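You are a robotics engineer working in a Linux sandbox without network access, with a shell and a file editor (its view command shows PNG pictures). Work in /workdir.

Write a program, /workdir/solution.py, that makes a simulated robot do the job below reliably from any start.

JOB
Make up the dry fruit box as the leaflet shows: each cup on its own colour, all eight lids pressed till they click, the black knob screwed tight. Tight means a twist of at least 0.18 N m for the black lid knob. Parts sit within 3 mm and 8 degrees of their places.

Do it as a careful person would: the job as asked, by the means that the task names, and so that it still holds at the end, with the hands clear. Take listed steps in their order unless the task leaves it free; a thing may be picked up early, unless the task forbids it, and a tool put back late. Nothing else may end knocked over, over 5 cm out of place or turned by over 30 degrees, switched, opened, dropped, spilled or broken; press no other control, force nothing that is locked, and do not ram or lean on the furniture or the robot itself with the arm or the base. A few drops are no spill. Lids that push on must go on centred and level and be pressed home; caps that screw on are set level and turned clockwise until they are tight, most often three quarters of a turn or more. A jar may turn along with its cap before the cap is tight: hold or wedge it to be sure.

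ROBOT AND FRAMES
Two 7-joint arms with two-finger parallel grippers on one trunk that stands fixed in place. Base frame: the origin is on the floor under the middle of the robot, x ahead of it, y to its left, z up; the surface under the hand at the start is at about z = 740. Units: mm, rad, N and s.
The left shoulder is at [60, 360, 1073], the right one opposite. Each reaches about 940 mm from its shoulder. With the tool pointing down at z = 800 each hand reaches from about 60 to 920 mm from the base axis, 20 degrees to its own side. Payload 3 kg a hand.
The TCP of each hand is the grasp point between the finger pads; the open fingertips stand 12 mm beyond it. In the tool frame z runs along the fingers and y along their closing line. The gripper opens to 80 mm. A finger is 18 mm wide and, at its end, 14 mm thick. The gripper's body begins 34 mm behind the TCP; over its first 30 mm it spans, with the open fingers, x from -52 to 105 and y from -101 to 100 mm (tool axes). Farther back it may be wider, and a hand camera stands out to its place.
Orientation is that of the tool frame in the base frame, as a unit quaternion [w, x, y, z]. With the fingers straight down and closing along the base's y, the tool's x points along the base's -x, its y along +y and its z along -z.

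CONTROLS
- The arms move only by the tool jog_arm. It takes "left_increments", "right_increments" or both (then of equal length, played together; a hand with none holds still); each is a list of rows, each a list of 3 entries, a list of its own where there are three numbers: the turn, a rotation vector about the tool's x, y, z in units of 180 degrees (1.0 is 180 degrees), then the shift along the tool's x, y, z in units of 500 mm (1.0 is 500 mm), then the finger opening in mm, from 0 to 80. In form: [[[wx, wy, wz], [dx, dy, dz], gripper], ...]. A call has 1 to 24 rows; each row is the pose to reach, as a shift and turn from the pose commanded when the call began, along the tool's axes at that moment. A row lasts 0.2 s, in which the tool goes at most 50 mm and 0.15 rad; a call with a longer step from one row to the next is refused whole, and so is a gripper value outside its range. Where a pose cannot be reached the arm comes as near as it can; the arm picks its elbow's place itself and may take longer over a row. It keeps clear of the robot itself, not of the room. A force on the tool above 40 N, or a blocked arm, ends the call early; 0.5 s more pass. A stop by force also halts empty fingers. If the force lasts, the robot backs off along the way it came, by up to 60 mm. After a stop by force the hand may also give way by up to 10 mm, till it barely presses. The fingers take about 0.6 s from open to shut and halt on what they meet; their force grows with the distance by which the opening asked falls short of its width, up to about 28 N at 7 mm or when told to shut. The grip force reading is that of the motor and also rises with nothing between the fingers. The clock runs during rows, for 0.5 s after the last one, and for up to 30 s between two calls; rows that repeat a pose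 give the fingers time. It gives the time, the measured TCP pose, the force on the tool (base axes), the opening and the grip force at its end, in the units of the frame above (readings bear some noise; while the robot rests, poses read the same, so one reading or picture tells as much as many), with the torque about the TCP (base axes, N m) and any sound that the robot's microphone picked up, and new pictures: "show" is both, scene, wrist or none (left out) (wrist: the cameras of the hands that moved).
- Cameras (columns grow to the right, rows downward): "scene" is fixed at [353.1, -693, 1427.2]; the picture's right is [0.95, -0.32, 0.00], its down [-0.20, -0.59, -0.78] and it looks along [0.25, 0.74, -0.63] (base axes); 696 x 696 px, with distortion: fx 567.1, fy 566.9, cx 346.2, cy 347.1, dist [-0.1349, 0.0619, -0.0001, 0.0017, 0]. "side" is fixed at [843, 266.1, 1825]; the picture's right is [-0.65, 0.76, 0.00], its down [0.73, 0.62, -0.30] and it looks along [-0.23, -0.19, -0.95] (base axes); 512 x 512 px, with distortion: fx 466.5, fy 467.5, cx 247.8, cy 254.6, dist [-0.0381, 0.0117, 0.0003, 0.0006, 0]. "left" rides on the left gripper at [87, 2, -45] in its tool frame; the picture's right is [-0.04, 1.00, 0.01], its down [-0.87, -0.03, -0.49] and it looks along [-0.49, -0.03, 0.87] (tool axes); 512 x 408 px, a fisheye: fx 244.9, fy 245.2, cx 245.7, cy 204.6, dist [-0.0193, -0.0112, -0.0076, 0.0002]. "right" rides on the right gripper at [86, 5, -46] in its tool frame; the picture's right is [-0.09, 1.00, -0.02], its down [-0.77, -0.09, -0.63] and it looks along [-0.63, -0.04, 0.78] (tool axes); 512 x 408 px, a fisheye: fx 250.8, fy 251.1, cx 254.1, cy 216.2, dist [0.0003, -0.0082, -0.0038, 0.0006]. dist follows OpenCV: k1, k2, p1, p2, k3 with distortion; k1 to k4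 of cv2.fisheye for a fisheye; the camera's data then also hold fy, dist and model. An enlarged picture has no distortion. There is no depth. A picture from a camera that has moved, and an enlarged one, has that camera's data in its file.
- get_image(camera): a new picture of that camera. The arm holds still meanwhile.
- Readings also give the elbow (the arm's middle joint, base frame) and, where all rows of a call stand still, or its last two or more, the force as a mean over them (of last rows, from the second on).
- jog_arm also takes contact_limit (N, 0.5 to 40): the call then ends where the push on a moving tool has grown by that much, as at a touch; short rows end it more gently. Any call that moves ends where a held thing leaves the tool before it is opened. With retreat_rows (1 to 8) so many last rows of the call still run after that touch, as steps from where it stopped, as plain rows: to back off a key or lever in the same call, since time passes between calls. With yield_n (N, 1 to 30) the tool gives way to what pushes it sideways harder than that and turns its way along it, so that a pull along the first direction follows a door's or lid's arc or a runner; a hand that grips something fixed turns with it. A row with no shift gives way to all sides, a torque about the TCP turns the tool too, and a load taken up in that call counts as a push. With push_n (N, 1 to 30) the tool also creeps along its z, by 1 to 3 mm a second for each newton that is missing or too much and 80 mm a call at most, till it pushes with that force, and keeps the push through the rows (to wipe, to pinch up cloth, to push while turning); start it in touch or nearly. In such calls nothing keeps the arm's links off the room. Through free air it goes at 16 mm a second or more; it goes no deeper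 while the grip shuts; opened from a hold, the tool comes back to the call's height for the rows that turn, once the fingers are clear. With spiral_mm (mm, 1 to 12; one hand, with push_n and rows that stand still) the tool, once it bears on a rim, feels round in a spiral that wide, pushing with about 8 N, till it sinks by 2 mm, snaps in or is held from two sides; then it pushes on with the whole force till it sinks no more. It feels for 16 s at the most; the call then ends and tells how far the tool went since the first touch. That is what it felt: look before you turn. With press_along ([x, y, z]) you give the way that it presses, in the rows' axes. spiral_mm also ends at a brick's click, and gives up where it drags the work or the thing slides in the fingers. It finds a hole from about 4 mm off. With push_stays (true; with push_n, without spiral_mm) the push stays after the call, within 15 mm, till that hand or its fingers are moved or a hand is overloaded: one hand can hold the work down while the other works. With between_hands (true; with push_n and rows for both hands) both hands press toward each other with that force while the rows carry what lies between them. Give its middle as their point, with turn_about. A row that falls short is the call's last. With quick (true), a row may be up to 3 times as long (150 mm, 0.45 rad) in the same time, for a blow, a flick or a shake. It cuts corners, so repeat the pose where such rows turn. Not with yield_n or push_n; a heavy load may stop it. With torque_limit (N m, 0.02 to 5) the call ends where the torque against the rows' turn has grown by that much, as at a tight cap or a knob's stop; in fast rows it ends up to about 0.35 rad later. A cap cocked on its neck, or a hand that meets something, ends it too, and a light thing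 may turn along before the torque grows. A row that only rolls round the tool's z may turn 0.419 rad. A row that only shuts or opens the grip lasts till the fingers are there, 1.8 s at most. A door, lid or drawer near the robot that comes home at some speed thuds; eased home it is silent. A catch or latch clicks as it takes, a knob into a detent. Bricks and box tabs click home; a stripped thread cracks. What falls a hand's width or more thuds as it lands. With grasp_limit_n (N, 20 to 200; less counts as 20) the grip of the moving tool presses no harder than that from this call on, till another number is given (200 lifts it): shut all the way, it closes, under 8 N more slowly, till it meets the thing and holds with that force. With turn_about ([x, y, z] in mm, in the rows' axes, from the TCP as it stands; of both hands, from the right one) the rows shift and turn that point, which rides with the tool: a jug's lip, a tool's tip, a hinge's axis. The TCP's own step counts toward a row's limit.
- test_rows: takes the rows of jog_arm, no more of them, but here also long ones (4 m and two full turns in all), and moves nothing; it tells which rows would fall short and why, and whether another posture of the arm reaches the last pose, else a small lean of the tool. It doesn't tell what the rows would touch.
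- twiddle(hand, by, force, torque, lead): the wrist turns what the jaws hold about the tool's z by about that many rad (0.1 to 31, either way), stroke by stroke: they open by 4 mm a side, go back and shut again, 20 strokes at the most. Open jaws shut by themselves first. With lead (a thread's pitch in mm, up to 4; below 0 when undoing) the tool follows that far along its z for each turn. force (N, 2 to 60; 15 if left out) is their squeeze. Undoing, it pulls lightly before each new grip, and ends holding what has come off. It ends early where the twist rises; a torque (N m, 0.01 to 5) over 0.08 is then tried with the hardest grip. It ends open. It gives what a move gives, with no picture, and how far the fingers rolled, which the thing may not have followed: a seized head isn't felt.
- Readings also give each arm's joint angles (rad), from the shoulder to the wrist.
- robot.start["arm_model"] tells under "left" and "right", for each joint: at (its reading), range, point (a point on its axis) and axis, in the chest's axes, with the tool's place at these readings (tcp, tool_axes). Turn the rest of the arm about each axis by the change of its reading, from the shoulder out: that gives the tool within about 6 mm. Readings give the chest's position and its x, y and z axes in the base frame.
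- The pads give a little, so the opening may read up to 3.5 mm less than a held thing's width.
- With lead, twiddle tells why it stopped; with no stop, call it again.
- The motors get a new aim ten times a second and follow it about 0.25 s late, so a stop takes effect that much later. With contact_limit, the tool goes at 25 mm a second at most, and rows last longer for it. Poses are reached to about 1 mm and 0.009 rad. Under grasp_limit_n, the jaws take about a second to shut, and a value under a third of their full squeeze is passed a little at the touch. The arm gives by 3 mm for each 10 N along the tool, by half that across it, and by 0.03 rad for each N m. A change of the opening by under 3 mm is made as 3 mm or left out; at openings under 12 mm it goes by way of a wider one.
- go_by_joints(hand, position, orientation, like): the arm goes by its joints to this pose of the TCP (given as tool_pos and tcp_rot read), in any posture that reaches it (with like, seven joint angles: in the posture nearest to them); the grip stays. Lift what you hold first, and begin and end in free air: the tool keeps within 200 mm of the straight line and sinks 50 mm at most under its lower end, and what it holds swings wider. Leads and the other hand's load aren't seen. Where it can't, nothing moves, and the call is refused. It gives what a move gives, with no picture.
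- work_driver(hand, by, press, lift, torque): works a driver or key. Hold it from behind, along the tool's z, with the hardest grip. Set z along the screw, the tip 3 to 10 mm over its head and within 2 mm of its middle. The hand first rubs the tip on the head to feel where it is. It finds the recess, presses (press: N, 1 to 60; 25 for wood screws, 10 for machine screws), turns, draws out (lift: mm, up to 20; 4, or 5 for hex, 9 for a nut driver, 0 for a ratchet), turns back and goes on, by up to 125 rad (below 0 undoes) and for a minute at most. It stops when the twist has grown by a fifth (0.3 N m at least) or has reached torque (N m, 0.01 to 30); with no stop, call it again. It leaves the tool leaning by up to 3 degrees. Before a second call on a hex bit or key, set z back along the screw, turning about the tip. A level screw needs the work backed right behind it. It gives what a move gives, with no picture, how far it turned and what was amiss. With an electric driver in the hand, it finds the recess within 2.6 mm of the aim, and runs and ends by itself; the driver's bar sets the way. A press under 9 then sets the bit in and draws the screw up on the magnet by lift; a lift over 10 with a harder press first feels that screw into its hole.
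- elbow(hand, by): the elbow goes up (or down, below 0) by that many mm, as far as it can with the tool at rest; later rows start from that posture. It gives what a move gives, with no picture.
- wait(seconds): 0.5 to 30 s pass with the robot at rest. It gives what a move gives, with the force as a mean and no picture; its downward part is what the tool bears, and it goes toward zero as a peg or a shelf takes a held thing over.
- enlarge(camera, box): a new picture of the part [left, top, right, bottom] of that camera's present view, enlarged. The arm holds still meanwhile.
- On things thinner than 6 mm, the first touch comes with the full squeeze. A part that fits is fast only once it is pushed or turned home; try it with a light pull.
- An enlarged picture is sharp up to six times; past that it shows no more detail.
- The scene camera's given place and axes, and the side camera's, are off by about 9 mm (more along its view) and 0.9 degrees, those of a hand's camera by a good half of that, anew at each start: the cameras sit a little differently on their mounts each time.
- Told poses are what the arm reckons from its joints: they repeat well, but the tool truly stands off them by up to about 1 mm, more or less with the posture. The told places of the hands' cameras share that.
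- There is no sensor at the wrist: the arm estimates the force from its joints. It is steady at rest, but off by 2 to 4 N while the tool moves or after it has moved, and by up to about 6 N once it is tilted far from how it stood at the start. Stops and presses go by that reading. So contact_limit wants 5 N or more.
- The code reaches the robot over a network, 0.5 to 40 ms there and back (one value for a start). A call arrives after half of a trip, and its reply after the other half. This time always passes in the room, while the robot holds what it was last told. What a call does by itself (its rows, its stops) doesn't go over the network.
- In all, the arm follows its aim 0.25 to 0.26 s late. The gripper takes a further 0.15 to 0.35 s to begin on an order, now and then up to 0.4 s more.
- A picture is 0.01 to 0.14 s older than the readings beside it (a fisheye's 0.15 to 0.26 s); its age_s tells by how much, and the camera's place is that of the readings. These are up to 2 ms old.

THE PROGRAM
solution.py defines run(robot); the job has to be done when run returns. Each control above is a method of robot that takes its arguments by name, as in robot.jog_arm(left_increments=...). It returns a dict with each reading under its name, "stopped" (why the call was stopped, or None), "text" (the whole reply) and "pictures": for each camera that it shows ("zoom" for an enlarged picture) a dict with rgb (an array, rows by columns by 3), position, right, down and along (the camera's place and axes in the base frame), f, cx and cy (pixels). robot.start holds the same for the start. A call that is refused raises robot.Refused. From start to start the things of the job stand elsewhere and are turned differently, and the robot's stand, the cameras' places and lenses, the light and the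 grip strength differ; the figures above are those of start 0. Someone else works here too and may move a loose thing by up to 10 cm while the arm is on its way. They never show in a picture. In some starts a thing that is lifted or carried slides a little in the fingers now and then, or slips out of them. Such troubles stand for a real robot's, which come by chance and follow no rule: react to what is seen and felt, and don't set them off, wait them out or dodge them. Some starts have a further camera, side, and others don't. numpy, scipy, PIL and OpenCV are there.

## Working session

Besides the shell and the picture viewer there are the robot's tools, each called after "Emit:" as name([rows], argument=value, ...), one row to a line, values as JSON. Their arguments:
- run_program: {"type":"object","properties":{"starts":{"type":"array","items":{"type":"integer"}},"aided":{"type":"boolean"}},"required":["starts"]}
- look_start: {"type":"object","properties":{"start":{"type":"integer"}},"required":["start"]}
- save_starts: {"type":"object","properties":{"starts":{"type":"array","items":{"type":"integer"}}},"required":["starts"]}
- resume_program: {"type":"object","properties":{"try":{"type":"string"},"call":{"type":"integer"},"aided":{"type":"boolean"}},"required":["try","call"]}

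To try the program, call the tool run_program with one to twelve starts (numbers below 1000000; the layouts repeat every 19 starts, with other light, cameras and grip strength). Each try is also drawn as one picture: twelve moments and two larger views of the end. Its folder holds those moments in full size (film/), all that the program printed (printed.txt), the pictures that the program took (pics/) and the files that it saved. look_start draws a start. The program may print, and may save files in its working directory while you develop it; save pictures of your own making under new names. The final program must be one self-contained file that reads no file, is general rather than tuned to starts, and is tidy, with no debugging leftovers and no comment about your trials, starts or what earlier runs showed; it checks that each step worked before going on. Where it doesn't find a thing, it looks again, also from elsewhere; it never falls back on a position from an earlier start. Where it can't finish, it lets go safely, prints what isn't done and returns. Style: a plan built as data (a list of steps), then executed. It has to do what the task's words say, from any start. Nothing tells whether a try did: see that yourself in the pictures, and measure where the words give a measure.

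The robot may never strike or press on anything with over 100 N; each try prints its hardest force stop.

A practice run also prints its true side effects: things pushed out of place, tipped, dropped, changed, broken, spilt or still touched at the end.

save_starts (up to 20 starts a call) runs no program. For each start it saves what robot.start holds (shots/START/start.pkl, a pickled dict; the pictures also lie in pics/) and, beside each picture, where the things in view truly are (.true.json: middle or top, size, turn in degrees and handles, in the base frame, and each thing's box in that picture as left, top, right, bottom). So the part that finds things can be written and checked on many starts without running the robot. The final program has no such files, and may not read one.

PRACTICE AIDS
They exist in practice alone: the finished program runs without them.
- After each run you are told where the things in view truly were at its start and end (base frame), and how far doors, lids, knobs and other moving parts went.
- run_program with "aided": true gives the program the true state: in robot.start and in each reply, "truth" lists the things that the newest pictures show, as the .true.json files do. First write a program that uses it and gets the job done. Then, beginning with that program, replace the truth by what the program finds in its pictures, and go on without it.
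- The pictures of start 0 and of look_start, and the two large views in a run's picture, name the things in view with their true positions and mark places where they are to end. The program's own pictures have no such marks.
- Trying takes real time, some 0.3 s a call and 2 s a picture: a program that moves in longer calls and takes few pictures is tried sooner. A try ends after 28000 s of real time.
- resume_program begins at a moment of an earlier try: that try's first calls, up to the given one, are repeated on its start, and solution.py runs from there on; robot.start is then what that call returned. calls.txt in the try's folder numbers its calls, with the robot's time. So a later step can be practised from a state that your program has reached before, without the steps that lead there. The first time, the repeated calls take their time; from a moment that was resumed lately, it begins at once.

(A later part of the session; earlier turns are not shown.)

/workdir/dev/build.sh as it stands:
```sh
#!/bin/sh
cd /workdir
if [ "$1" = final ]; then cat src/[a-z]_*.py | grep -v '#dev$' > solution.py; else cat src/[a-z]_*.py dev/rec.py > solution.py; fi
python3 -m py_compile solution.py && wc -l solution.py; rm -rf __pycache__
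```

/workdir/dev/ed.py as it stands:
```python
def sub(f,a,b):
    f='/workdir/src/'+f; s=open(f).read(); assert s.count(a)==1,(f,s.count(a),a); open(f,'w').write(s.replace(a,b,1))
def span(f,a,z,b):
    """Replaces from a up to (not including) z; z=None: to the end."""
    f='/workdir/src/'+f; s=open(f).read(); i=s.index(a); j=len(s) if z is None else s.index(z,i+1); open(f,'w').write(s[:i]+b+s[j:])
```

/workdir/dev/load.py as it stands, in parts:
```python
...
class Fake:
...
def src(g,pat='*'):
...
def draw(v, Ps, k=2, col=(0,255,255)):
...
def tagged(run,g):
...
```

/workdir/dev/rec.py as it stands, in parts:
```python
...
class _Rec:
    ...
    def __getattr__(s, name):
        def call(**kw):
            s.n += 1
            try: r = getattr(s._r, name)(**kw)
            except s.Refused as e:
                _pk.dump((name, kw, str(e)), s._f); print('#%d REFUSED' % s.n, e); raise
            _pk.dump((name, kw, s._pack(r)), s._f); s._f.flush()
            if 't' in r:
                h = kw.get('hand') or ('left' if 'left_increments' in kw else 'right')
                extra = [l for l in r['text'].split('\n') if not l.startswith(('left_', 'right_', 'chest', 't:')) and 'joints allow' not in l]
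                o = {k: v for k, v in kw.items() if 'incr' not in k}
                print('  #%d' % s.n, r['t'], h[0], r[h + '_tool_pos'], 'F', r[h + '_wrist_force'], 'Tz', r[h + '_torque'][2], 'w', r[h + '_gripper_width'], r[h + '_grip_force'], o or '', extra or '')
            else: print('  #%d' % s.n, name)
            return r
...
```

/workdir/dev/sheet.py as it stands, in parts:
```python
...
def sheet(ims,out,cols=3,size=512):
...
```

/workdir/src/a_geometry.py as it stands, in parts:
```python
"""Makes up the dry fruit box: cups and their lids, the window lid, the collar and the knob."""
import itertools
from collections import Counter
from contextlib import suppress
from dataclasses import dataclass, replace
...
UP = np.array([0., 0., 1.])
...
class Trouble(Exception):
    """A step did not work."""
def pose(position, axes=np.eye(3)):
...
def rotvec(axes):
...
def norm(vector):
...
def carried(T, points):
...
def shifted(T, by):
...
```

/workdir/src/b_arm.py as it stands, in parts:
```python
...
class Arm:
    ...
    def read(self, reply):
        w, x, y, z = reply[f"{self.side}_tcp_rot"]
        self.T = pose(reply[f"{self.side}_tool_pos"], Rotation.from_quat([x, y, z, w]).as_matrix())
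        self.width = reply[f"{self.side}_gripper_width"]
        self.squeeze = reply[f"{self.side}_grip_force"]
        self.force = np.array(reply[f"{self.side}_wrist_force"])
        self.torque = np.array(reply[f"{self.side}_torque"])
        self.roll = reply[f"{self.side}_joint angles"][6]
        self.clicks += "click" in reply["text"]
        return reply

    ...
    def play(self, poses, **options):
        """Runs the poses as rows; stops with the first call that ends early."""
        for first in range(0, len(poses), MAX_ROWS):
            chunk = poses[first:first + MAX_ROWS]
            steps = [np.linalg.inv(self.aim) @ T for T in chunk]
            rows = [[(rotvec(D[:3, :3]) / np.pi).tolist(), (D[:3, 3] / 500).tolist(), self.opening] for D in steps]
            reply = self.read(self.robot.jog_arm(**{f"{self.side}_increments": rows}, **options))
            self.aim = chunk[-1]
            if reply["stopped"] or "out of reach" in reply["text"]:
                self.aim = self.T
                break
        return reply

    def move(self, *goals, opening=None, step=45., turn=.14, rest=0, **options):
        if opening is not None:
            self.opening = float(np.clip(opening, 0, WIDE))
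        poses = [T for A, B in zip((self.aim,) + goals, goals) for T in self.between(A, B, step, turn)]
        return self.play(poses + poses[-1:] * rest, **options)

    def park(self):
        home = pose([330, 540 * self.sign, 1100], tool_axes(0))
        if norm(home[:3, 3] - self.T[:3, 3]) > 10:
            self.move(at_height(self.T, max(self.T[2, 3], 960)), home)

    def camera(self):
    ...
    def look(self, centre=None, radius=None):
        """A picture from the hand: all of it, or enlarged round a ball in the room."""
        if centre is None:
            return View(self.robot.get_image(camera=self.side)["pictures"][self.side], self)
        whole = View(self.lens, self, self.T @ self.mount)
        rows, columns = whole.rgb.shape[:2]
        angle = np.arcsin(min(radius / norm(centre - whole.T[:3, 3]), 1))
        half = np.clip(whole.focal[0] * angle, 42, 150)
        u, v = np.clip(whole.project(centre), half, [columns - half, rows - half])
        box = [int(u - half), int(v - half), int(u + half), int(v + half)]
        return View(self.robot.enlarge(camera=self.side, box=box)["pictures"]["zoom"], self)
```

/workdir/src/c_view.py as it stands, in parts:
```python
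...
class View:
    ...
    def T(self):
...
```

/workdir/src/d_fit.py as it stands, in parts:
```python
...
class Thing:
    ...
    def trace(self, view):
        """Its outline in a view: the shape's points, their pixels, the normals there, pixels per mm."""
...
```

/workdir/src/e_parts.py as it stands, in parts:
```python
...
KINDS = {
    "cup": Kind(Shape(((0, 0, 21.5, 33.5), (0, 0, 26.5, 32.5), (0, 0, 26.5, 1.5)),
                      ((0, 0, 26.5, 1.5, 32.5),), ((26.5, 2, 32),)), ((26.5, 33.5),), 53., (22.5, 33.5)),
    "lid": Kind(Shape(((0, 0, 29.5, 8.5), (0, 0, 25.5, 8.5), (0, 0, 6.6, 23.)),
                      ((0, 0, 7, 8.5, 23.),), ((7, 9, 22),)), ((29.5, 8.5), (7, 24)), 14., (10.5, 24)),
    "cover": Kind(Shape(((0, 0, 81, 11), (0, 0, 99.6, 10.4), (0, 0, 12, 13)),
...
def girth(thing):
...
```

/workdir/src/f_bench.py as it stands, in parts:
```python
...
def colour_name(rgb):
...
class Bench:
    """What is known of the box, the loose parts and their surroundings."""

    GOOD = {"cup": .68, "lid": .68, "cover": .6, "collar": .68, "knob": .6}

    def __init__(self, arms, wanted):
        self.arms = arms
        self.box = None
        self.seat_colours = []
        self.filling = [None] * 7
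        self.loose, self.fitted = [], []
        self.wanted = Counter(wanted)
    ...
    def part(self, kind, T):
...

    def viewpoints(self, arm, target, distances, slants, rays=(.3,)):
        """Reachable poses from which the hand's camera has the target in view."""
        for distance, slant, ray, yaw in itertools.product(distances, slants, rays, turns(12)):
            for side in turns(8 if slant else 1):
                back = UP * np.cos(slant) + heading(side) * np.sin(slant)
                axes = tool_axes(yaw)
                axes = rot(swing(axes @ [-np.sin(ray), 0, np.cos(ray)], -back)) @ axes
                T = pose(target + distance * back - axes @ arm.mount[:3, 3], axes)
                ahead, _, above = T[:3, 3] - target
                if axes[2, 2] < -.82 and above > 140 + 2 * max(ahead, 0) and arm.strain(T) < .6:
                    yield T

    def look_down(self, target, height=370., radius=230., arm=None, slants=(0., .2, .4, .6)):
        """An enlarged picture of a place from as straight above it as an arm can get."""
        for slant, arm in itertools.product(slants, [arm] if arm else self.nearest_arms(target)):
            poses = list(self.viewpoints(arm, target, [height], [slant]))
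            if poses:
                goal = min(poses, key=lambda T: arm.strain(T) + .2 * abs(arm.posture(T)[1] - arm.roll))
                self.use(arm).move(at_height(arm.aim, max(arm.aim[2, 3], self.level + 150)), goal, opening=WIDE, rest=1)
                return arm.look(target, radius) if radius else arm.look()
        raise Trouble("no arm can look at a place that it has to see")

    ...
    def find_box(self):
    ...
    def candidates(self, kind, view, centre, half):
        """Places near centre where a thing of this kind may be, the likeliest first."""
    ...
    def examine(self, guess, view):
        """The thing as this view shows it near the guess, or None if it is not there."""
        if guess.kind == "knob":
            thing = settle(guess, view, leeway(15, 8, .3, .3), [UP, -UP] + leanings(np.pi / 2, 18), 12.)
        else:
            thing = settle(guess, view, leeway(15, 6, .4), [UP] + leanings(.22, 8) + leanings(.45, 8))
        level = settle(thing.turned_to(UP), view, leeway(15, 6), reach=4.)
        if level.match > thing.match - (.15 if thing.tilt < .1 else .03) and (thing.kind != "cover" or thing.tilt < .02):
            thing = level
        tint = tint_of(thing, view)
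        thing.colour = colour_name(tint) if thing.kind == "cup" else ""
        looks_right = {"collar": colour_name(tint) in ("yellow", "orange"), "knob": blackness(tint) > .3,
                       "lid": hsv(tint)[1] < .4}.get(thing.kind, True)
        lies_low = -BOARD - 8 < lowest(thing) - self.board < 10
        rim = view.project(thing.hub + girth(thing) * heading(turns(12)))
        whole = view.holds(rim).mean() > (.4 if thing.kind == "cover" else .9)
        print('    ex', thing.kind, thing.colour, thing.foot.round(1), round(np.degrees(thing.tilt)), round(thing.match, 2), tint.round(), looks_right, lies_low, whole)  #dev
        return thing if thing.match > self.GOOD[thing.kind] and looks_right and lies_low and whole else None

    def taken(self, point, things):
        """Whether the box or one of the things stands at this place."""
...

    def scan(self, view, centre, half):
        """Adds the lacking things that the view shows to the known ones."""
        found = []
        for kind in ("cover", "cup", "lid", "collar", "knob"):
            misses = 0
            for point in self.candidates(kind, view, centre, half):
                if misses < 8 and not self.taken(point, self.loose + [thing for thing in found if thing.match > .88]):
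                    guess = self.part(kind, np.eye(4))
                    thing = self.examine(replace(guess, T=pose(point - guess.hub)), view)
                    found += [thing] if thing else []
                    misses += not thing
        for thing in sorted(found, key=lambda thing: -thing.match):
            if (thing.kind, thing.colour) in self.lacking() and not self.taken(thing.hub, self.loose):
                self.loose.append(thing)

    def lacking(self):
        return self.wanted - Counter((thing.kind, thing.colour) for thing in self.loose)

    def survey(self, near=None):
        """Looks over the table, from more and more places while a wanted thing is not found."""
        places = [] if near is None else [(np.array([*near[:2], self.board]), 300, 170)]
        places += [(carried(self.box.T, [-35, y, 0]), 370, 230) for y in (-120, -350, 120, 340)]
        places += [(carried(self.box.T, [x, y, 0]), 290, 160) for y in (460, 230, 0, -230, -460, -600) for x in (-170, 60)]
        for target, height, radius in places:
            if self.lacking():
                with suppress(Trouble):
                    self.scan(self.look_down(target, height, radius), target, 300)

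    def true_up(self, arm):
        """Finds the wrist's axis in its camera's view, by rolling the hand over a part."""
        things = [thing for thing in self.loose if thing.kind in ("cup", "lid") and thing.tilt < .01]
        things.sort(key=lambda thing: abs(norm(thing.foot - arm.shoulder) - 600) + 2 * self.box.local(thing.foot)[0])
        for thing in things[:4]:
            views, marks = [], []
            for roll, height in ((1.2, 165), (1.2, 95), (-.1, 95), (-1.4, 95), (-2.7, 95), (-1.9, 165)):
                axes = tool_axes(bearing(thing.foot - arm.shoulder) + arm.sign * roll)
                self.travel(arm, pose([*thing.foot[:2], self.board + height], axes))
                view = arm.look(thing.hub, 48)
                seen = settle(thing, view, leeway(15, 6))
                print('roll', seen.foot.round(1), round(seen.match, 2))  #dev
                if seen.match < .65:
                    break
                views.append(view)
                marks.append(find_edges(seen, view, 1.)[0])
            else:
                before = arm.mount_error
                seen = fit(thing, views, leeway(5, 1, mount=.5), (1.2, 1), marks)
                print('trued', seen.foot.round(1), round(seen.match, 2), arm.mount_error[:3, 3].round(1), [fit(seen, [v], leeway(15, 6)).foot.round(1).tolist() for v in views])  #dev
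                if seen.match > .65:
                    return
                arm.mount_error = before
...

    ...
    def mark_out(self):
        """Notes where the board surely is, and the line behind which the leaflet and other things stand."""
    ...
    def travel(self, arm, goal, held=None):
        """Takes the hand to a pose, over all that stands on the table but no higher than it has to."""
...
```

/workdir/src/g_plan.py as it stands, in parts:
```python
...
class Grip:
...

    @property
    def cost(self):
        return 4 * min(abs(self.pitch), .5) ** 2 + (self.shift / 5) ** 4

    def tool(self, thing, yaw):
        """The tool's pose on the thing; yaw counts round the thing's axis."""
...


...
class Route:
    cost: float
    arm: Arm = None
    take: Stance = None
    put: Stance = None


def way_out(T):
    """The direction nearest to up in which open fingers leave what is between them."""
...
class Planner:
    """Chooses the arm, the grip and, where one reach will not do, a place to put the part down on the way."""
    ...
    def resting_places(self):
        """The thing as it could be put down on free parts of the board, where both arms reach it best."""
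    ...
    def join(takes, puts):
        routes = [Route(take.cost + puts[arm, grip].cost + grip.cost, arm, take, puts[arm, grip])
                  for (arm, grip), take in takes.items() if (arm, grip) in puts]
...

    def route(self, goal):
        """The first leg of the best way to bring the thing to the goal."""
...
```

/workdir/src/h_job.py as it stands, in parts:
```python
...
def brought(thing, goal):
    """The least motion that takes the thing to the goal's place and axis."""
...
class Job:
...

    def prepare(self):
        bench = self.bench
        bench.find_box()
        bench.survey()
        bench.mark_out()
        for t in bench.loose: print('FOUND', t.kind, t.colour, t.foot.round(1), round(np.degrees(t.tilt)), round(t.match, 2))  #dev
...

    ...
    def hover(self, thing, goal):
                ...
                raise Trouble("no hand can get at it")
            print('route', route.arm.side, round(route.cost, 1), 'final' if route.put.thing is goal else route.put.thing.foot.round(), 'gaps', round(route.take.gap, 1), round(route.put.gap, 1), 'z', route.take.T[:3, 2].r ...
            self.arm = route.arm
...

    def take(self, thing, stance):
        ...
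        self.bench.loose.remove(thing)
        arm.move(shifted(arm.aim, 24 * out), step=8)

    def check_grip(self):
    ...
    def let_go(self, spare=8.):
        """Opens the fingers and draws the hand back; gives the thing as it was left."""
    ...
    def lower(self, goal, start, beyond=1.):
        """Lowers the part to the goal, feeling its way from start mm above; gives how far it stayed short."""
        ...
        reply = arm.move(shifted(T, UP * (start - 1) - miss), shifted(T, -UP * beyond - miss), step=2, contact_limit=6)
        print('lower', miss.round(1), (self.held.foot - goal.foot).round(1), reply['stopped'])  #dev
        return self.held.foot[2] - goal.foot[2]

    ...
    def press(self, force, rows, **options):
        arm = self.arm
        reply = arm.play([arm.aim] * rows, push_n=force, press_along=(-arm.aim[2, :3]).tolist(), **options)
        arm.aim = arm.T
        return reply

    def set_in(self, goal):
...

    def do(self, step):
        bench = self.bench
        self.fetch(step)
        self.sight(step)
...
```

```bash
cd /workdir && wc -l src/*; cd dev; cat > g9.py <<'EOF'
from load import *
src(globals())
run='007_start3'
rec,A,V=tagged(run,globals()); job=Job(Fake(rec)); job.arms=list(A.values()); b=job.bench; b.arms=job.arms
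it=iter(V); b.look_down=lambda *a,**k: (print('VIEW'),next(it))[1]
for a in A.values():
    a.move=lambda *x,**k: None; a.look=lambda *x,**k: next(it)
b.find_box()
W=list(it)[:4]; it=iter(W)
try: b.survey()
except StopIteration: pass
sheet([draw(v,[carried(t.T,t.trace(v)[0]*t.scale) for t in b.loose],1) for v in W],'a.png',2,512)
EOF
python3 g9.py | grep -E "VIEW|collar|lid|knob" | grep -v ' 0\.[0-3][0-9]* \[' | cut -c1-110
```

```text
   83 src/a_geometry.py
  129 src/b_arm.py
   88 src/c_view.py
  206 src/d_fit.py
   69 src/e_parts.py
  307 src/f_bench.py
  147 src/g_plan.py
  254 src/h_job.py
 1283 total
VIEW
VIEW
    ex lid  [426.8 198.1 745.3] 0 0.96 [139. 134. 129.] True True True
    ex lid  [ 602.8 -234.1  745.4] 0 0.88 [186. 187. 187.] True True True
    ex lid  [620.8 -24.5 745.7] 0 0.95 [123. 124. 126.] True True True
    ex lid  [ 740.8 -199.3  726.9] 0 0.64 [168. 106. 117.] True True True
    ex lid  [443.2 270.  745.2] 0 0.97 [133. 128. 123.] True True True
    ex lid  [407.5  45.5 743. ] 15 0.65 [54. 95. 60.] False True True
    ex lid  [529.5 271.3 744.9] 0 0.82 [100.  95.  88.] True True True
    ex lid  [ 512.1 -301.   740.8] 9 0.63 [180. 166.  69.] False True False
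    ex lid  [602.2 278.5 745.3] 0 0.88 [92. 88. 83.] True True False
    ex lid  [ 509.6 -277.6  743.9] 23 0.61 [71. 53. 27.] False True True
    ex lid  [776.4 196.6 744.6] 25 0.5 [85. 82. 84.] True True False
    ex collar  [ 498.4 -290.1  742.1] 28 0.63 [99. 68. 45.] True True True
    ex knob  [360.6 -64.4 758.9] 93 0.52 [54. 57. 65.] True True True
    ex knob  [ 424.2 -117.1  742.7] 10 0.54 [55. 43. 42.] True True True
    ex knob  [336.3  65.6 757.6] 86 0.5 [26. 27. 27.] True True True
    ex knob  [ 293.7 -202.3  759.7] 96 0.53 [25. 24. 24.] True True True
    ex knob  [613.4 269.2 741.3] 6 0.68 [61. 56. 55.] True True True
    ex knob  [783.1 196.7 758.3] 87 0.44 [78. 76. 76.] True True True
VIEW
    ex collar  [ 435.4 -311.6  741.9] 29 0.67 [161. 139.  68.] True True True
    ex knob  [ 717.5 -401.6  753.8] 83 0.69 [43. 45. 49.] True True False
    ex knob  [ 369.  -219.7  738. ] 9 0.47 [58. 62. 70.] True True True
    ex knob  [ 501.1 -500.5  756.1] 85 0.43 [44. 57. 66.] True True False
    ex knob  [ 268.4 -121.5  759.1] 90 0.4 [31. 33. 36.] True True True
    ex knob  [ 354.  -187.2  758.4] 92 0.5 [70. 75. 83.] True True True
VIEW
    ex lid  [394.3 339.9 744.4] 0 0.95 [207. 197. 193.] True True True
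    ex lid  [800.9 188.6 745.5] 10 0.51 [184. 185. 193.] True True True
    ex lid  [793.6 -12.5 740.2] 0 0.44 [171. 170. 178.] True True True
    ex lid  [673.6  -2.2 742.8] 10 0.4 [167. 145. 141.] True True True
    ex knob  [325.3 208.8 758.2] 95 0.45 [49. 48. 53.] True True True
VIEW
    ex lid  [776.2 190.5 742.8] 0 0.42 [170. 168. 175.] True True True
    ex lid  [783.1 461.1 742.5] 8 0.57 [56. 78. 81.] True True True
    ex knob  [271.5 357.3 759.8] 105 0.49 [52. 52. 55.] True True True
    ex knob  [201.7 490.1 758.7] 92 0.55 [29. 28. 32.] True True True
    ex knob  [603.2 253.5 758.6] 95 0.52 [47. 38. 35.] True True True
    ex knob  [757.5 311.9 759.3] 93 0.52 [79. 78. 76.] True True True
VIEW
```

View /workdir/dev/a.png

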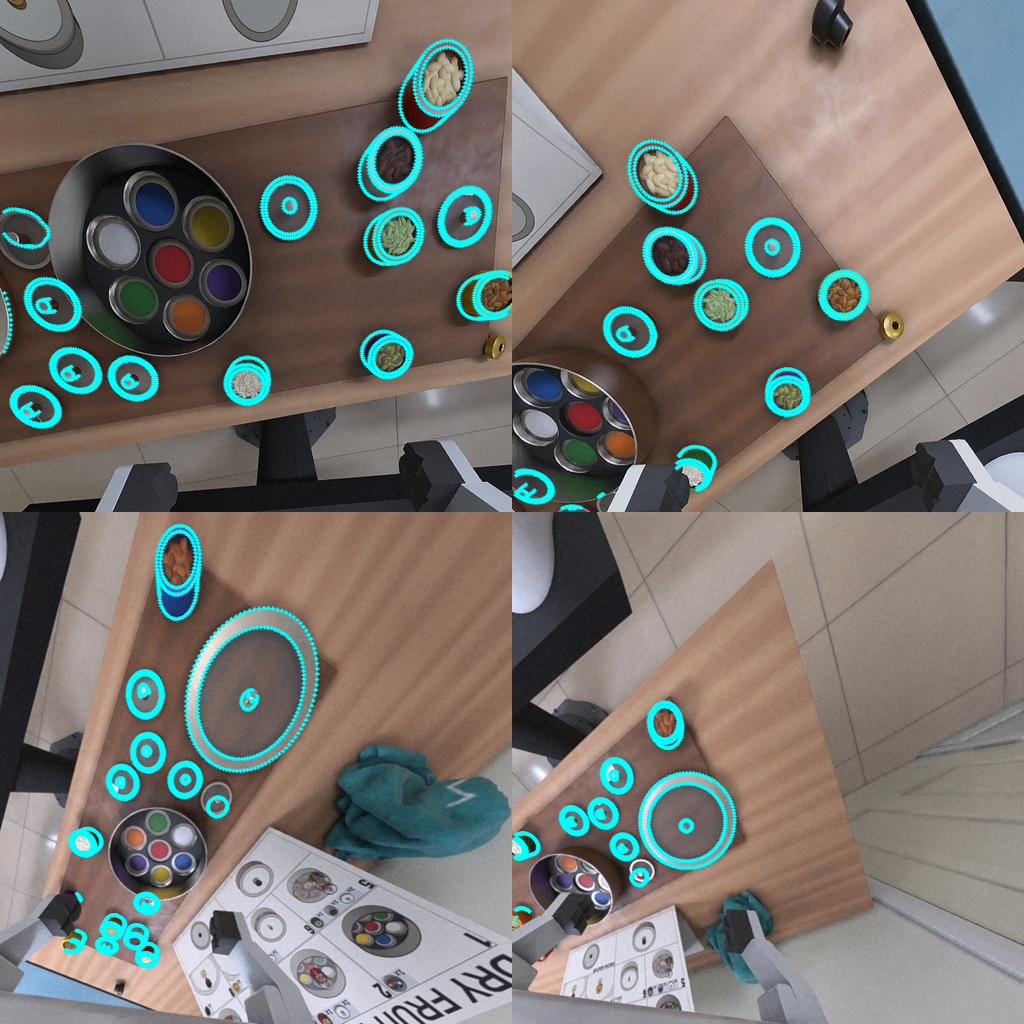

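```bash
cd /workdir/dev && python3 - <<'EOF'
from ed import *
span('f_bench.py','    def scan(','    def lacking','''    def scan(self, view, centre, half):
        """Looks for parts in the view; of those seen now and before, the clearest are kept."""
        found = list(self.loose)
        for kind in ("cover", "cup", "lid", "collar", "knob"):
            misses = 0
            for point in self.candidates(kind, view, centre, half):
                if misses < 8 and not self.taken(point, [thing for thing in found if thing.match > .88]):
                    guess = self.part(kind, np.eye(4))
                    thing = self.examine(replace(guess, T=pose(point - guess.hub)), view)
                    found += [thing] if thing else []
                    misses += not thing
        self.loose = []
        for thing in sorted(found, key=lambda thing: -thing.match - girth(thing) / 100):
            if (thing.kind, thing.colour) in self.lacking() and not self.taken(thing.hub, self.loose):
                self.loose.append(thing)

''')
span('f_bench.py','    def survey(','    def true_up','''    def survey(self, near=None, least=0):
        """Looks over the table, from more and more places while a wanted thing is not found."""
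        places = [(-30, y) for y in (-330, -120, 120, 350)]
        places += [(x, y) for y in (480, 240, 0, -240, -480, -640) for x in (-160, 70)]
        targets = [carried(self.box.T, [x, y, 0]) for x, y in places]
        if near is not None:
            targets = [np.array([*near[:2], self.board])] + sorted(targets, key=lambda target: norm(target - near))
        for count, target in enumerate(targets):
            if count < least or self.lacking():
                with suppress(Trouble):
                    self.scan(self.look_down(target), target, 280)

''')
sub('f_bench.py','"collar": .68, "knob": .6}','"collar": .58, "knob": .75}')
sub('f_bench.py','colour_name(tint) in ("yellow", "orange")','colour_name(tint) == "yellow"')
sub('f_bench.py','height=370., radius=230., arm=None','height=340., radius=165., arm=None')
sub('f_bench.py','rays=(.3,)','rays=(.45,)')
sub('b_arm.py','42, 150)','42, 135)')
sub('h_job.py','''        bench.survey()
        bench.mark_out()''','''        bench.survey(least=4)
        bench.mark_out()''')
EOF
./build.sh
```

```text
1318 solution.py
```

Emit:
run_program(starts=[1], aided=true)

```text
start 1: the program ran to its end; ended at 213 s after 106 calls; force stops 0; side effects: none; picture: runs/008_start1/film.png
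truly, at the start (base frame, mm): red cashew cup middle [469.0, 113.0, 759.0], turned -170.0 degrees; blue almond cup middle [691.0, -151.0, 759.0], turned -157.0 degrees; yellow raisin cup middle [481.0, -170.0, 759.0], turned 166.0 degrees; purple pistachio cup middle [549.0, -11.0, 759.0], turned 139.0 degrees; orange cardamom cup middle [475.0, -258.0, 759.0], turned 103.0 degrees; green melon seed cup middle [643.0, -29.0, 759.0], turned 103.0 degrees; white date cup middle [641.0, -228.0, 759.0], turned 167.0 degrees; brass knob collar middle [481.0, -30.0, 748.0], turned 97.0 degrees; small clear cup lid middle [735.0, 282.0, 754.0], turned 131.0 degrees; small clear cup lid middle [650.0, 275.0, 754.0], turned -78.0 degrees; small clear cup lid middle [518.0, 463.0, 754.0], turned 27.0 degrees; small clear cup lid middle [505.0, 368.0, 754.0], turned 167.0 degrees; small clear cup lid middle [544.0, 281.0, 754.0], turned -8.0 degrees; small clear cup lid middle [515.0, 202.0, 754.0], turned -5.0 degrees; small clear cup lid middle [624.0, -131.0, 754.0], turned 19.0 degrees; large window lid middle [667.0, 440.0, 758.0], turned -17.0 degrees
truly, at the end (base frame, mm): red cashew cup middle [655.0, 128.0, 762.0], turned -170.0 degrees; blue almond cup middle [697.0, -148.0, 759.0], turned -159.0 degrees; yellow raisin cup middle [481.0, -170.0, 759.0], turned 166.0 degrees; purple pistachio cup middle [549.0, -11.0, 759.0], turned 139.0 degrees; orange cardamom cup middle [475.0, -258.0, 759.0], turned 103.0 degrees; green melon seed cup middle [643.0, -29.0, 759.0], turned 103.0 degrees; white date cup middle [641.0, -228.0, 759.0], turned 167.0 degrees; brass knob collar middle [481.0, -30.0, 748.0], turned 97.0 degrees; small clear cup lid middle [735.0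, 282.0, 754.0], turned 131.0 degrees; small clear cup lid middle [655.0, 128.0, 784.0], turned -3.0 degrees; small clear cup lid middle [518.0, 463.0, 754.0], turned 27.0 degrees; small clear cup lid middle [505.0, 368.0, 754.0], turned 167.0 degrees; small clear cup lid middle [544.0, 281.0, 754.0], turned -8.0 degrees; small clear cup lid middle [515.0, 202.0, 754.0], turned -5.0 degrees; small clear cup lid middle [624.0, -131.0, 754.0], turned 19.0 degrees; large window lid middle [667.0, 440.0, 758.0], turned -17.0 degrees
```

```bash
cd /workdir && grep . runs/008_start1/printed.txt | grep -E "^(roll|trued|LACK|\[)" | cut -c1-260; grep . runs/008_start1/printed.txt | sed -n '/^STEP/,$p' | cut -c1-330
```

```text
[(array([652.1, 127.9, 746.4]), np.float64(0.9417), 0.99), (array([652. , 129.2, 745.2]), np.float64(0.9433), 0.75)]
[652.15382358 127.86271658 745.79630433] 0.9812775330396476 [-0.79653759  5.71944686 -5.85352943]
[651.87252911 129.05643479 745.79630433] 0.7471327143637356 [-2.27528835  6.57731273  0.42477379]
LACK Counter()
roll [467.9 112.9 745. ] 0.99
roll [467.8 112.9 744.1] 0.99
roll [468.1 114.4 744.3] 0.91
roll [469.6 114.5 744. ] 0.96
roll [470.  113.1 743.8] 0.97
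roll [469.9 114.1 744.6] 0.93
trued [469.  113.5 745. ] 0.96 [-1.4  7.9 -5.9] [[468.7, 113.4, 745.8], [468.9, 113.5, 744.9], [468.9, 113.5, 745.1], [468.9, 113.4, 744.8], [468.8, 113.4, 744.5], [469.1, 113.6, 745.4]]
roll [ 480.1 -168.5  744.2] 0.96
roll [ 480.1 -168.   743.3] 0.96
roll [ 479.9 -169.3  743.4] 0.99
roll [ 480.6 -169.9  742.9] 1.0
roll [ 481.2 -169.3  743.2] 0.99
roll [ 481.4 -169.9  743.8] 1.0
trued [ 480.7 -169.1  741.8] 0.99 [-3.   6.6  2.1] [[480.6, -169.1, 742.7], [480.5, -168.9, 741.8], [480.8, -169.1, 741.9], [480.6, -169.0, 741.4], [480.3, -169.0, 741.7], [480.9, -169.3, 742.3]]
STEP red cup
route left 0.0 final gaps 32.8 8.2 z [-0.  0. -1.] [ 0.  0. -1.] x [-1.   -0.09] [-1.  0.]
  #66 136.2 r [330.1, -539.5, 1100.4] F [-1.6, -1.9, -0.7] Tz 0.03 w 80.0 0.0  
  #67 140.4 l [470.4, 113.3, 840.3] F [0.4, 0.7, -0.7] Tz -0.11 w 80.0 0.0  
  #68 enlarge
    ex cup red [468.9 113.5 745.1] 0 0.99 [177.  43.  38.] True True True
  #69 142.0 l [469.0, 112.8, 792.3] F [-0.4, -0.8, -0.6] Tz 0.05 w 66.0 0.0  
  #70 143.2 l [468.8, 112.8, 777.9] F [-1.0, 0.4, 0.4] Tz 0.14 w 66.0 0.0 {'contact_limit': 7} 
  #71 145.1 l [468.8, 112.8, 777.9] F [-0.9, 0.6, 0.4] Tz 0.16 w 49.1 25.7  
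grip -0.9 [-0.1 -0.7 -0.4]
  #72 146.4 l [469.1, 113.1, 801.6] F [-0.9, -0.1, -2.5] Tz -0.23 w 49.1 25.8  
  #73 148.9 l [652.0, 129.0, 846.3] F [-1.2, 1.6, -2.1] Tz 0.03 w 49.1 25.7  
  #74 enlarge
in hand [array([-0.1, -0.5,  0.3]), array([-0.1, -0.5,  0.3])] [-0.1 -0.1 -0. ] 0.95 0.95 foot [-0.2  0.1 33.1]
  #75 enlarge
sight box [ 0.8 -0.7  1.8] 0.9
  #76 150.8 l [653.0, 127.6, 796.1] F [-0.8, -0.2, -0.4] Tz -0.05 w 49.1 26.4  
  #77 153.7 l [652.1, 127.9, 781.9] F [-1.1, 2.7, -0.1] Tz -0.02 w 49.1 25.9 {'contact_limit': 6} ["stopped in row 10 (left hand): the force on the tool changed by as much as was asked; the commanded pose now lies on the row's line, as far along as the tool got"]
lower [ 0.5 -0.5  0. ] [-0.4 -0.2  1.2] stopped in row 10 (left hand): the force on the tool changed by as much as was asked; the commanded pose now lies on the row's line, as far along as the tool got
  #78 155.2 l [652.1, 127.9, 781.9] F [-0.9, 2.4, -0.4] Tz -0.02 w 53.1 0.1  
  #79 156.6 l [652.1, 128.6, 843.6] F [-1.3, 1.2, 0.5] Tz -0.17 w 53.1 0.1  
  #80 157.7 l [652.0, 128.1, 843.7] F [-0.8, 1.0, -0.7] Tz -0.11 w 80.0 0.1  
  #81 enlarge
PLACED red cup [-0.2 -0.5  1.5] 0.0 0.87
STEP lid of the red cup
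route left 0.1 final gaps 14.7 11.3 z [-0.  0. -1.] [ 0.  0. -1.] x [-0.28  0.96] [-1.   -0.02]
  #82 161.0 l [650.2, 276.1, 827.6] F [-0.5, 0.7, -0.7] Tz -0.03 w 80.0 0.1  
  #83 enlarge
    ex lid  [650.5 274.8 744.6] 0 0.99 [205. 204. 194.] True True True
  #84 162.7 l [650.2, 275.1, 782.6] F [-1.6, -0.4, 0.2] Tz -0.09 w 29.1 0.0  
  #85 164.0 l [650.7, 274.9, 765.9] F [-0.7, 1.3, 0.7] Tz 0.07 w 29.1 0.1 {'contact_limit': 7} 
  #86 166.1 l [650.8, 275.0, 765.9] F [-0.6, 1.3, 0.9] Tz 0.05 w 11.9 24.6  
grip -1.3 [ 0.3  0.2 -0.6]
  #87 167.4 l [650.5, 275.4, 789.8] F [-1.1, 0.2, -0.6] Tz -0.16 w 11.9 25.0  
  #88 170.8 l [652.7, 128.3, 847.6] F [-1.0, 0.9, 0.2] Tz -0.15 w 11.9 24.7  
  #89 enlarge
in hand [array([-0.2,  0.4,  0.4]), array([-0.1,  0.4,  0.5])] [ 0.1 -0.3 -0. ] 0.87 0.86 foot [-0.2  0.  21.7]
  #90 enlarge
sight cup [ 0.3  0.1 -0.1] 0.85
  #91 172.4 l [653.0, 128.2, 807.5] F [-1.3, 0.3, -0.7] Tz -0.06 w 11.9 24.9  
  #92 174.7 l [652.5, 127.6, 797.1] F [0.0, -0.4, 0.8] Tz 0.0 w 11.9 24.9 {'contact_limit': 6} ["stopped in row 8 (left hand): the force on the tool changed by as much as was asked; the commanded pose now lies on the row's line, as far along as the tool got"]
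lower [0.6 0.3 0. ] [ 0.  -0.3  0.9] stopped in row 8 (left hand): the force on the tool changed by as much as was asked; the commanded pose now lies on the row's line, as far along as the tool got
  #93 177.6 l [653.6, 127.3, 794.7] F [-9.0, 5.6, 28.5] Tz 0.07 w 11.9 24.4 {'push_n': 28, 'press_along': [0.003999840006399745, 2.3999040038398468e-05, 0.9999920003199876]} ['heard: snap']
pressed [ 1.3 -0.6 -1.5]
  #94 194.3 l [656.2, 127.6, 795.2] F [-5.7, 3.7, 5.7] Tz -0.02 w 11.8 24.6 {'push_n': 28, 'press_along': [0.011999136062203526, 7.199481637322116e-05, 0.9999280051836272], 'spiral_mm': 3} ['the left tool went since the first touch: [2.8, 0.2, 0.3]']
pressed [ 3.6 -0.4 -1. ]
  #95 197.1 l [655.8, 127.4, 795.3] F [-1.9, 0.8, -1.2] Tz -0.09 w 21.8 0.0  
  #96 198.4 l [656.6, 126.3, 854.0] F [-0.5, 2.0, -2.0] Tz -0.11 w 21.8 0.0  
  #97 199.9 l [656.5, 126.1, 854.1] F [-0.7, 2.1, -1.9] Tz -0.05 w 80.0 0.1  
  #98 enlarge
PLACED lid of the red cup [ 2.7 -0.3  0.2] 0.1 0.99
STEP blue cup
route left 1.0 final gaps 19.2 4.0 z [ 0.2  -0.15 -0.97] [ 0.25 -0.01 -0.97] x [-0.77  0.58] [-0.97  0.03]
  #99 203.4 l [695.8, -151.5, 836.6] F [-1.3, 1.2, 0.7] Tz 0.0 w 80.0 0.1  
  #100 enlarge
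    ex cup blue [ 691.1 -150.2  745.9] 0 0.99 [ 62.  95. 163.] True True True
  #101 205.0 l [695.2, -152.0, 791.9] F [-1.5, 1.8, 0.7] Tz -0.07 w 66.0 0.0  
  #102 206.4 l [695.4, -151.8, 776.3] F [-1.7, -0.7, 1.0] Tz -0.06 w 66.0 0.1 {'contact_limit': 7} 
  #103 208.3 l [695.4, -151.8, 776.5] F [-1.4, -1.2, 0.1] Tz -0.04 w 49.0 25.6  
grip -1.0 [ 3.4 -0.9 -3.2]
  #104 209.9 l [695.2, -152.4, 800.3] F [-0.5, 0.9, 0.1] Tz -0.14 w 41.0 0.0  ['stopped in row 4 (left hand): the held thing left the tool; the commanded pose is now the measured one']
  #105 213.0 l [711.9, 126.6, 849.3] F [0.3, 2.1, 0.9] Tz -0.17 w 41.0 0.1  
  #106 enlarge
in hand [array([-17. ,   3.5,   4.4]), array([-7.4, -4. ,  3.3])] [  1.4 -10.9  -0.4] 0.36 0.16 foot [ 4.5 -5.3 31.8]
Traceback (most recent call last):
  File "solution.py", line 1316, in run
    try: _run(_Rec(robot))
         ~~~~^^^^^^^^^^^^^
  File "solution.py", line 1284, in run
    job.do(step)
    ~~~~~~^^^^^^
  File "solution.py", line 1263, in do
    self.fetch(step)
    ~~~~~~~~~~^^^^^^
  File "solution.py", line 1217, in fetch
    self.check_grip()
    ~~~~~~~~~~~~~~~^^
  File "solution.py", line 1184, in check_grip
    raise Trouble("it does not sit in the fingers as it should")
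<run_path>.Trouble: it does not sit in the fingers as it should
cpu 14
```

```bash
cd /workdir/dev && python3 - <<'EOF'
from ed import *
span('b_arm.py','            self.aim = chunk[-1]','    def move(','''            self.aim = chunk[-1]
            if reply["stopped"] or "out of reach" in reply["text"] or "push_n" in options:
                self.aim = pose(self.T[:3, 3], self.aim[:3, :3])
            self.resync(reply)
            if reply["stopped"] or "out of reach" in reply["text"]:
                break
        return reply

    def resync(self, reply):
        """Rows count from the commanded pose; where that is in doubt, the measured one stands in for it."""
        miss = np.linalg.inv(self.aim) @ self.T
        if "the measured one" in reply["text"] or norm(rotvec(miss[:3, :3])) > .02:
            self.aim = self.T
        elif norm(miss[:3, 3]) > 1.5:
            self.aim = pose(self.T[:3, 3], self.aim[:3, :3])

''')
sub('b_arm.py','''        self.clicks += "click" in reply["text"]
''','''        self.clicks += bool(re.search("heard:.*(snap|click)", reply["text"]))
''')
sub('a_geometry.py','import itertools\n','import itertools\nimport re\n')
sub('h_job.py','''        arm.move(shifted(arm.aim, 24 * out), step=8)
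''','''        if arm.move(shifted(arm.aim, 24 * out), step=8)["stopped"] or not self.holding:
            raise Trouble("it did not come up with the hand")
''')
sub('h_job.py','''    def prepare(self):''','''    @property
    def holding(self):
        return bool(self.load) and self.arm.width > KINDS[self.load.kind].width * self.load.scale - 6 and self.arm.squeeze > 8

    def prepare(self):''')
sub('h_job.py','''        reply = arm.play([arm.aim] * rows, push_n=force, press_along=(-arm.aim[2, :3]).tolist(), **options)
        arm.aim = arm.T
        return reply
''','''        return arm.play([arm.aim] * rows, push_n=force, press_along=(-arm.aim[2, :3]).round(3).tolist(), **options)
''')
sub('h_job.py','''    def do(self, step):
        bench = self.bench
''','''    def recover(self):
        """Frees the hand after a trouble, and looks for what it has lost."""
        arm, bench = self.arm, self.bench
        if self.holding:
            arm.move(shifted(arm.aim, UP * 30), step=10)
            place = Planner(bench, self.held).resting_places()[0]
            bench.travel(arm, shifted(brought(self.held, place) @ arm.T, UP * 48), self.held)
            self.lower(place, 15, 15)
            bench.loose.append(self.let_go())
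        elif arm:
            lost, self.load = self.load, None
            arm.move(arm.aim, opening=arm.width + 8 * (arm.squeeze > 8), rest=2)
            arm.move(shifted(arm.aim, way_out(arm.aim) * 40), step=15)
            if lost:
                bench.survey(arm.T[:3, 3])

    def do(self, step):
        for _ in range(self.ATTEMPTS):
            try:
                self.attempt(step)
                return True
            except Trouble as trouble:
                print(f"{step}: {trouble}")
                print('TROUBLE', step, trouble)  #dev
                self.recover()
        return False

    def attempt(self, step):
        bench = self.bench
''')
sub('h_job.py','''        job.do(step)
''','''        if not job.do(step):
            break
''')
sub('h_job.py',"'z', route.take.T[:3, 2].round(2), route.put.T[:3, 2].round(2), 'x'","route.grip.pitch, route.grip.shift, 'x'")
sub('g_plan.py','''    put: Stance = None
''','''    put: Stance = None
    grip: Grip = None
''')
sub('g_plan.py','take, puts[arm, grip])','take, puts[arm, grip], grip)')
EOF
python3 - <<'EOF'
s=open('/workdir/dev/rec.py').read()
s=s.replace("""o = {k: v for k, v in kw.items() if 'incr' not in k}""","""o = {k: v for k, v in kw.items() if 'incr' not in k and k != 'press_along'}
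                extra = [re.sub(r"stopped in row (\\d+) .*force on the tool changed.*", r'touch@\\1', l) for l in extra]""")
open('/workdir/dev/rec.py','w').write(s)
EOF
sed -i "s/, reply\['stopped'\])  #dev/)  #dev/" ../src/h_job.py; ./build.sh
```

```text
1362 solution.py
```

Emit:
run_program(starts=[1,4], aided=true)

```text
start 1: the program ran to its end; ended at 598 s after 355 calls; force stops 0; side effects: none; picture: runs/009_start1/film.png
truly, at the start (base frame, mm): red cashew cup middle [469.0, 113.0, 759.0], turned -170.0 degrees; blue almond cup middle [691.0, -151.0, 759.0], turned -157.0 degrees; yellow raisin cup middle [481.0, -170.0, 759.0], turned 166.0 degrees; purple pistachio cup middle [549.0, -11.0, 759.0], turned 139.0 degrees; orange cardamom cup middle [475.0, -258.0, 759.0], turned 103.0 degrees; green melon seed cup middle [643.0, -29.0, 759.0], turned 103.0 degrees; white date cup middle [641.0, -228.0, 759.0], turned 167.0 degrees; brass knob collar middle [481.0, -30.0, 748.0], turned 97.0 degrees; small clear cup lid middle [735.0, 282.0, 754.0], turned 131.0 degrees; small clear cup lid middle [650.0, 275.0, 754.0], turned -78.0 degrees; small clear cup lid middle [518.0, 463.0, 754.0], turned 27.0 degrees; small clear cup lid middle [505.0, 368.0, 754.0], turned 167.0 degrees; small clear cup lid middle [544.0, 281.0, 754.0], turned -8.0 degrees; small clear cup lid middle [515.0, 202.0, 754.0], turned -5.0 degrees; small clear cup lid middle [624.0, -131.0, 754.0], turned 19.0 degrees; large window lid middle [667.0, 440.0, 758.0], turned -17.0 degrees
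truly, at the end (base frame, mm): red cashew cup middle [658.0, 120.0, 762.0], turned -166.0 degrees; blue almond cup middle [716.0, 119.0, 762.0], turned -122.0 degrees; yellow raisin cup middle [686.0, 69.0, 762.0], turned 90.0 degrees; purple pistachio cup middle [629.0, 70.0, 762.0], turned -168.0 degrees; orange cardamom cup middle [601.0, 120.0, 762.0], turned 87.0 degrees; green melon seed cup middle [629.0, 170.0, 762.0], turned 34.0 degrees; white date cup middle [688.0, 169.0, 762.0], turned -68.0 degrees; brass knob collar middle [481.0, -30.0, 748.0], turned 97.0 degrees; small clear cup lid middle [689.0, 74.0, 791.0], turned 60.0 degrees; small clear cup lid middle [658.0, 120.0, 784.0], turned -24.0 degrees; small clear cup lid middle [491.0, 55.0, 754.0], turned -31.0 degrees; small clear cup lid middle [688.0, 169.0, 784.0], turned -163.0 degrees; small clear cup lid middle [629.0, 70.0, 784.0], turned 30.0 degrees; small clear cup lid middle [716.0, 119.0, 784.0], turned -9.0 degrees; small clear cup lid middle [601.0, 120.0, 784.0], turned 25.0 degrees; large window lid middle [667.0, 440.0, 758.0], turned -17.0 degrees

start 4: the program ran to its end; ended at 572 s after 340 calls; force stops 0; side effects: none; picture: runs/009_start4/film.png
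truly, at the start (base frame, mm): red cashew cup middle [548.0, -335.0, 766.0], turned 160.0 degrees; blue almond cup middle [726.0, 205.0, 766.0], turned 25.0 degrees; yellow raisin cup middle [464.0, 68.0, 766.0], turned 103.0 degrees; purple pistachio cup middle [528.0, -70.0, 766.0], turned 148.0 degrees; orange cardamom cup middle [568.0, -282.0, 766.0], turned 145.0 degrees; green melon seed cup middle [554.0, 274.0, 766.0], turned -150.0 degrees; white date cup middle [496.0, -190.0, 766.0], turned 114.0 degrees; brass knob collar middle [432.0, -129.0, 755.0], turned 79.0 degrees; small clear cup lid middle [679.0, -146.0, 761.0], turned 165.0 degrees; small clear cup lid middle [656.0, 200.0, 761.0], turned 124.0 degrees; small clear cup lid middle [519.0, 470.0, 761.0], turned -88.0 degrees; small clear cup lid middle [556.0, 365.0, 761.0], turned -115.0 degrees; small clear cup lid middle [571.0, -167.0, 761.0], turned 19.0 degrees; small clear cup lid middle [713.0, -311.0, 761.0], turned -153.0 degrees; small clear cup lid middle [543.0, 148.0, 761.0], turned -2.0 degrees; large window lid middle [698.0, 349.0, 765.0], turned 95.0 degrees
truly, at the end (base frame, mm): red cashew cup middle [651.0, 62.0, 769.0], turned 128.0 degrees; blue almond cup middle [707.0, 54.0, 769.0], turned 14.0 degrees; yellow raisin cup middle [672.0, 9.0, 769.0], turned 41.0 degrees; purple pistachio cup middle [615.0, 17.0, 769.0], turned 168.0 degrees; orange cardamom cup middle [593.0, 70.0, 769.0], turned 127.0 degrees; green melon seed cup middle [628.0, 115.0, 769.0], turned 140.0 degrees; white date cup middle [685.0, 107.0, 769.0], turned 178.0 degrees; brass knob collar middle [650.0, 62.0, 816.0], turned 84.0 degrees; small clear cup lid middle [672.0, 9.0, 791.0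], turned 135.0 degrees; small clear cup lid middle [707.0, 54.0, 791.0], turned -138.0 degrees; small clear cup lid middle [628.0, 115.0, 791.0], turned 171.0 degrees; small clear cup lid middle [593.0, 70.0, 791.0], turned -110.0 degrees; small clear cup lid middle [615.0, 17.0, 791.0], turned 45.0 degrees; small clear cup lid middle [685.0, 107.0, 791.0], turned -80.0 degrees; small clear cup lid middle [651.0, 62.0, 791.0], turned 21.0 degrees; large window lid middle [650.0, 62.0, 814.0], turned 99.0 degrees
```

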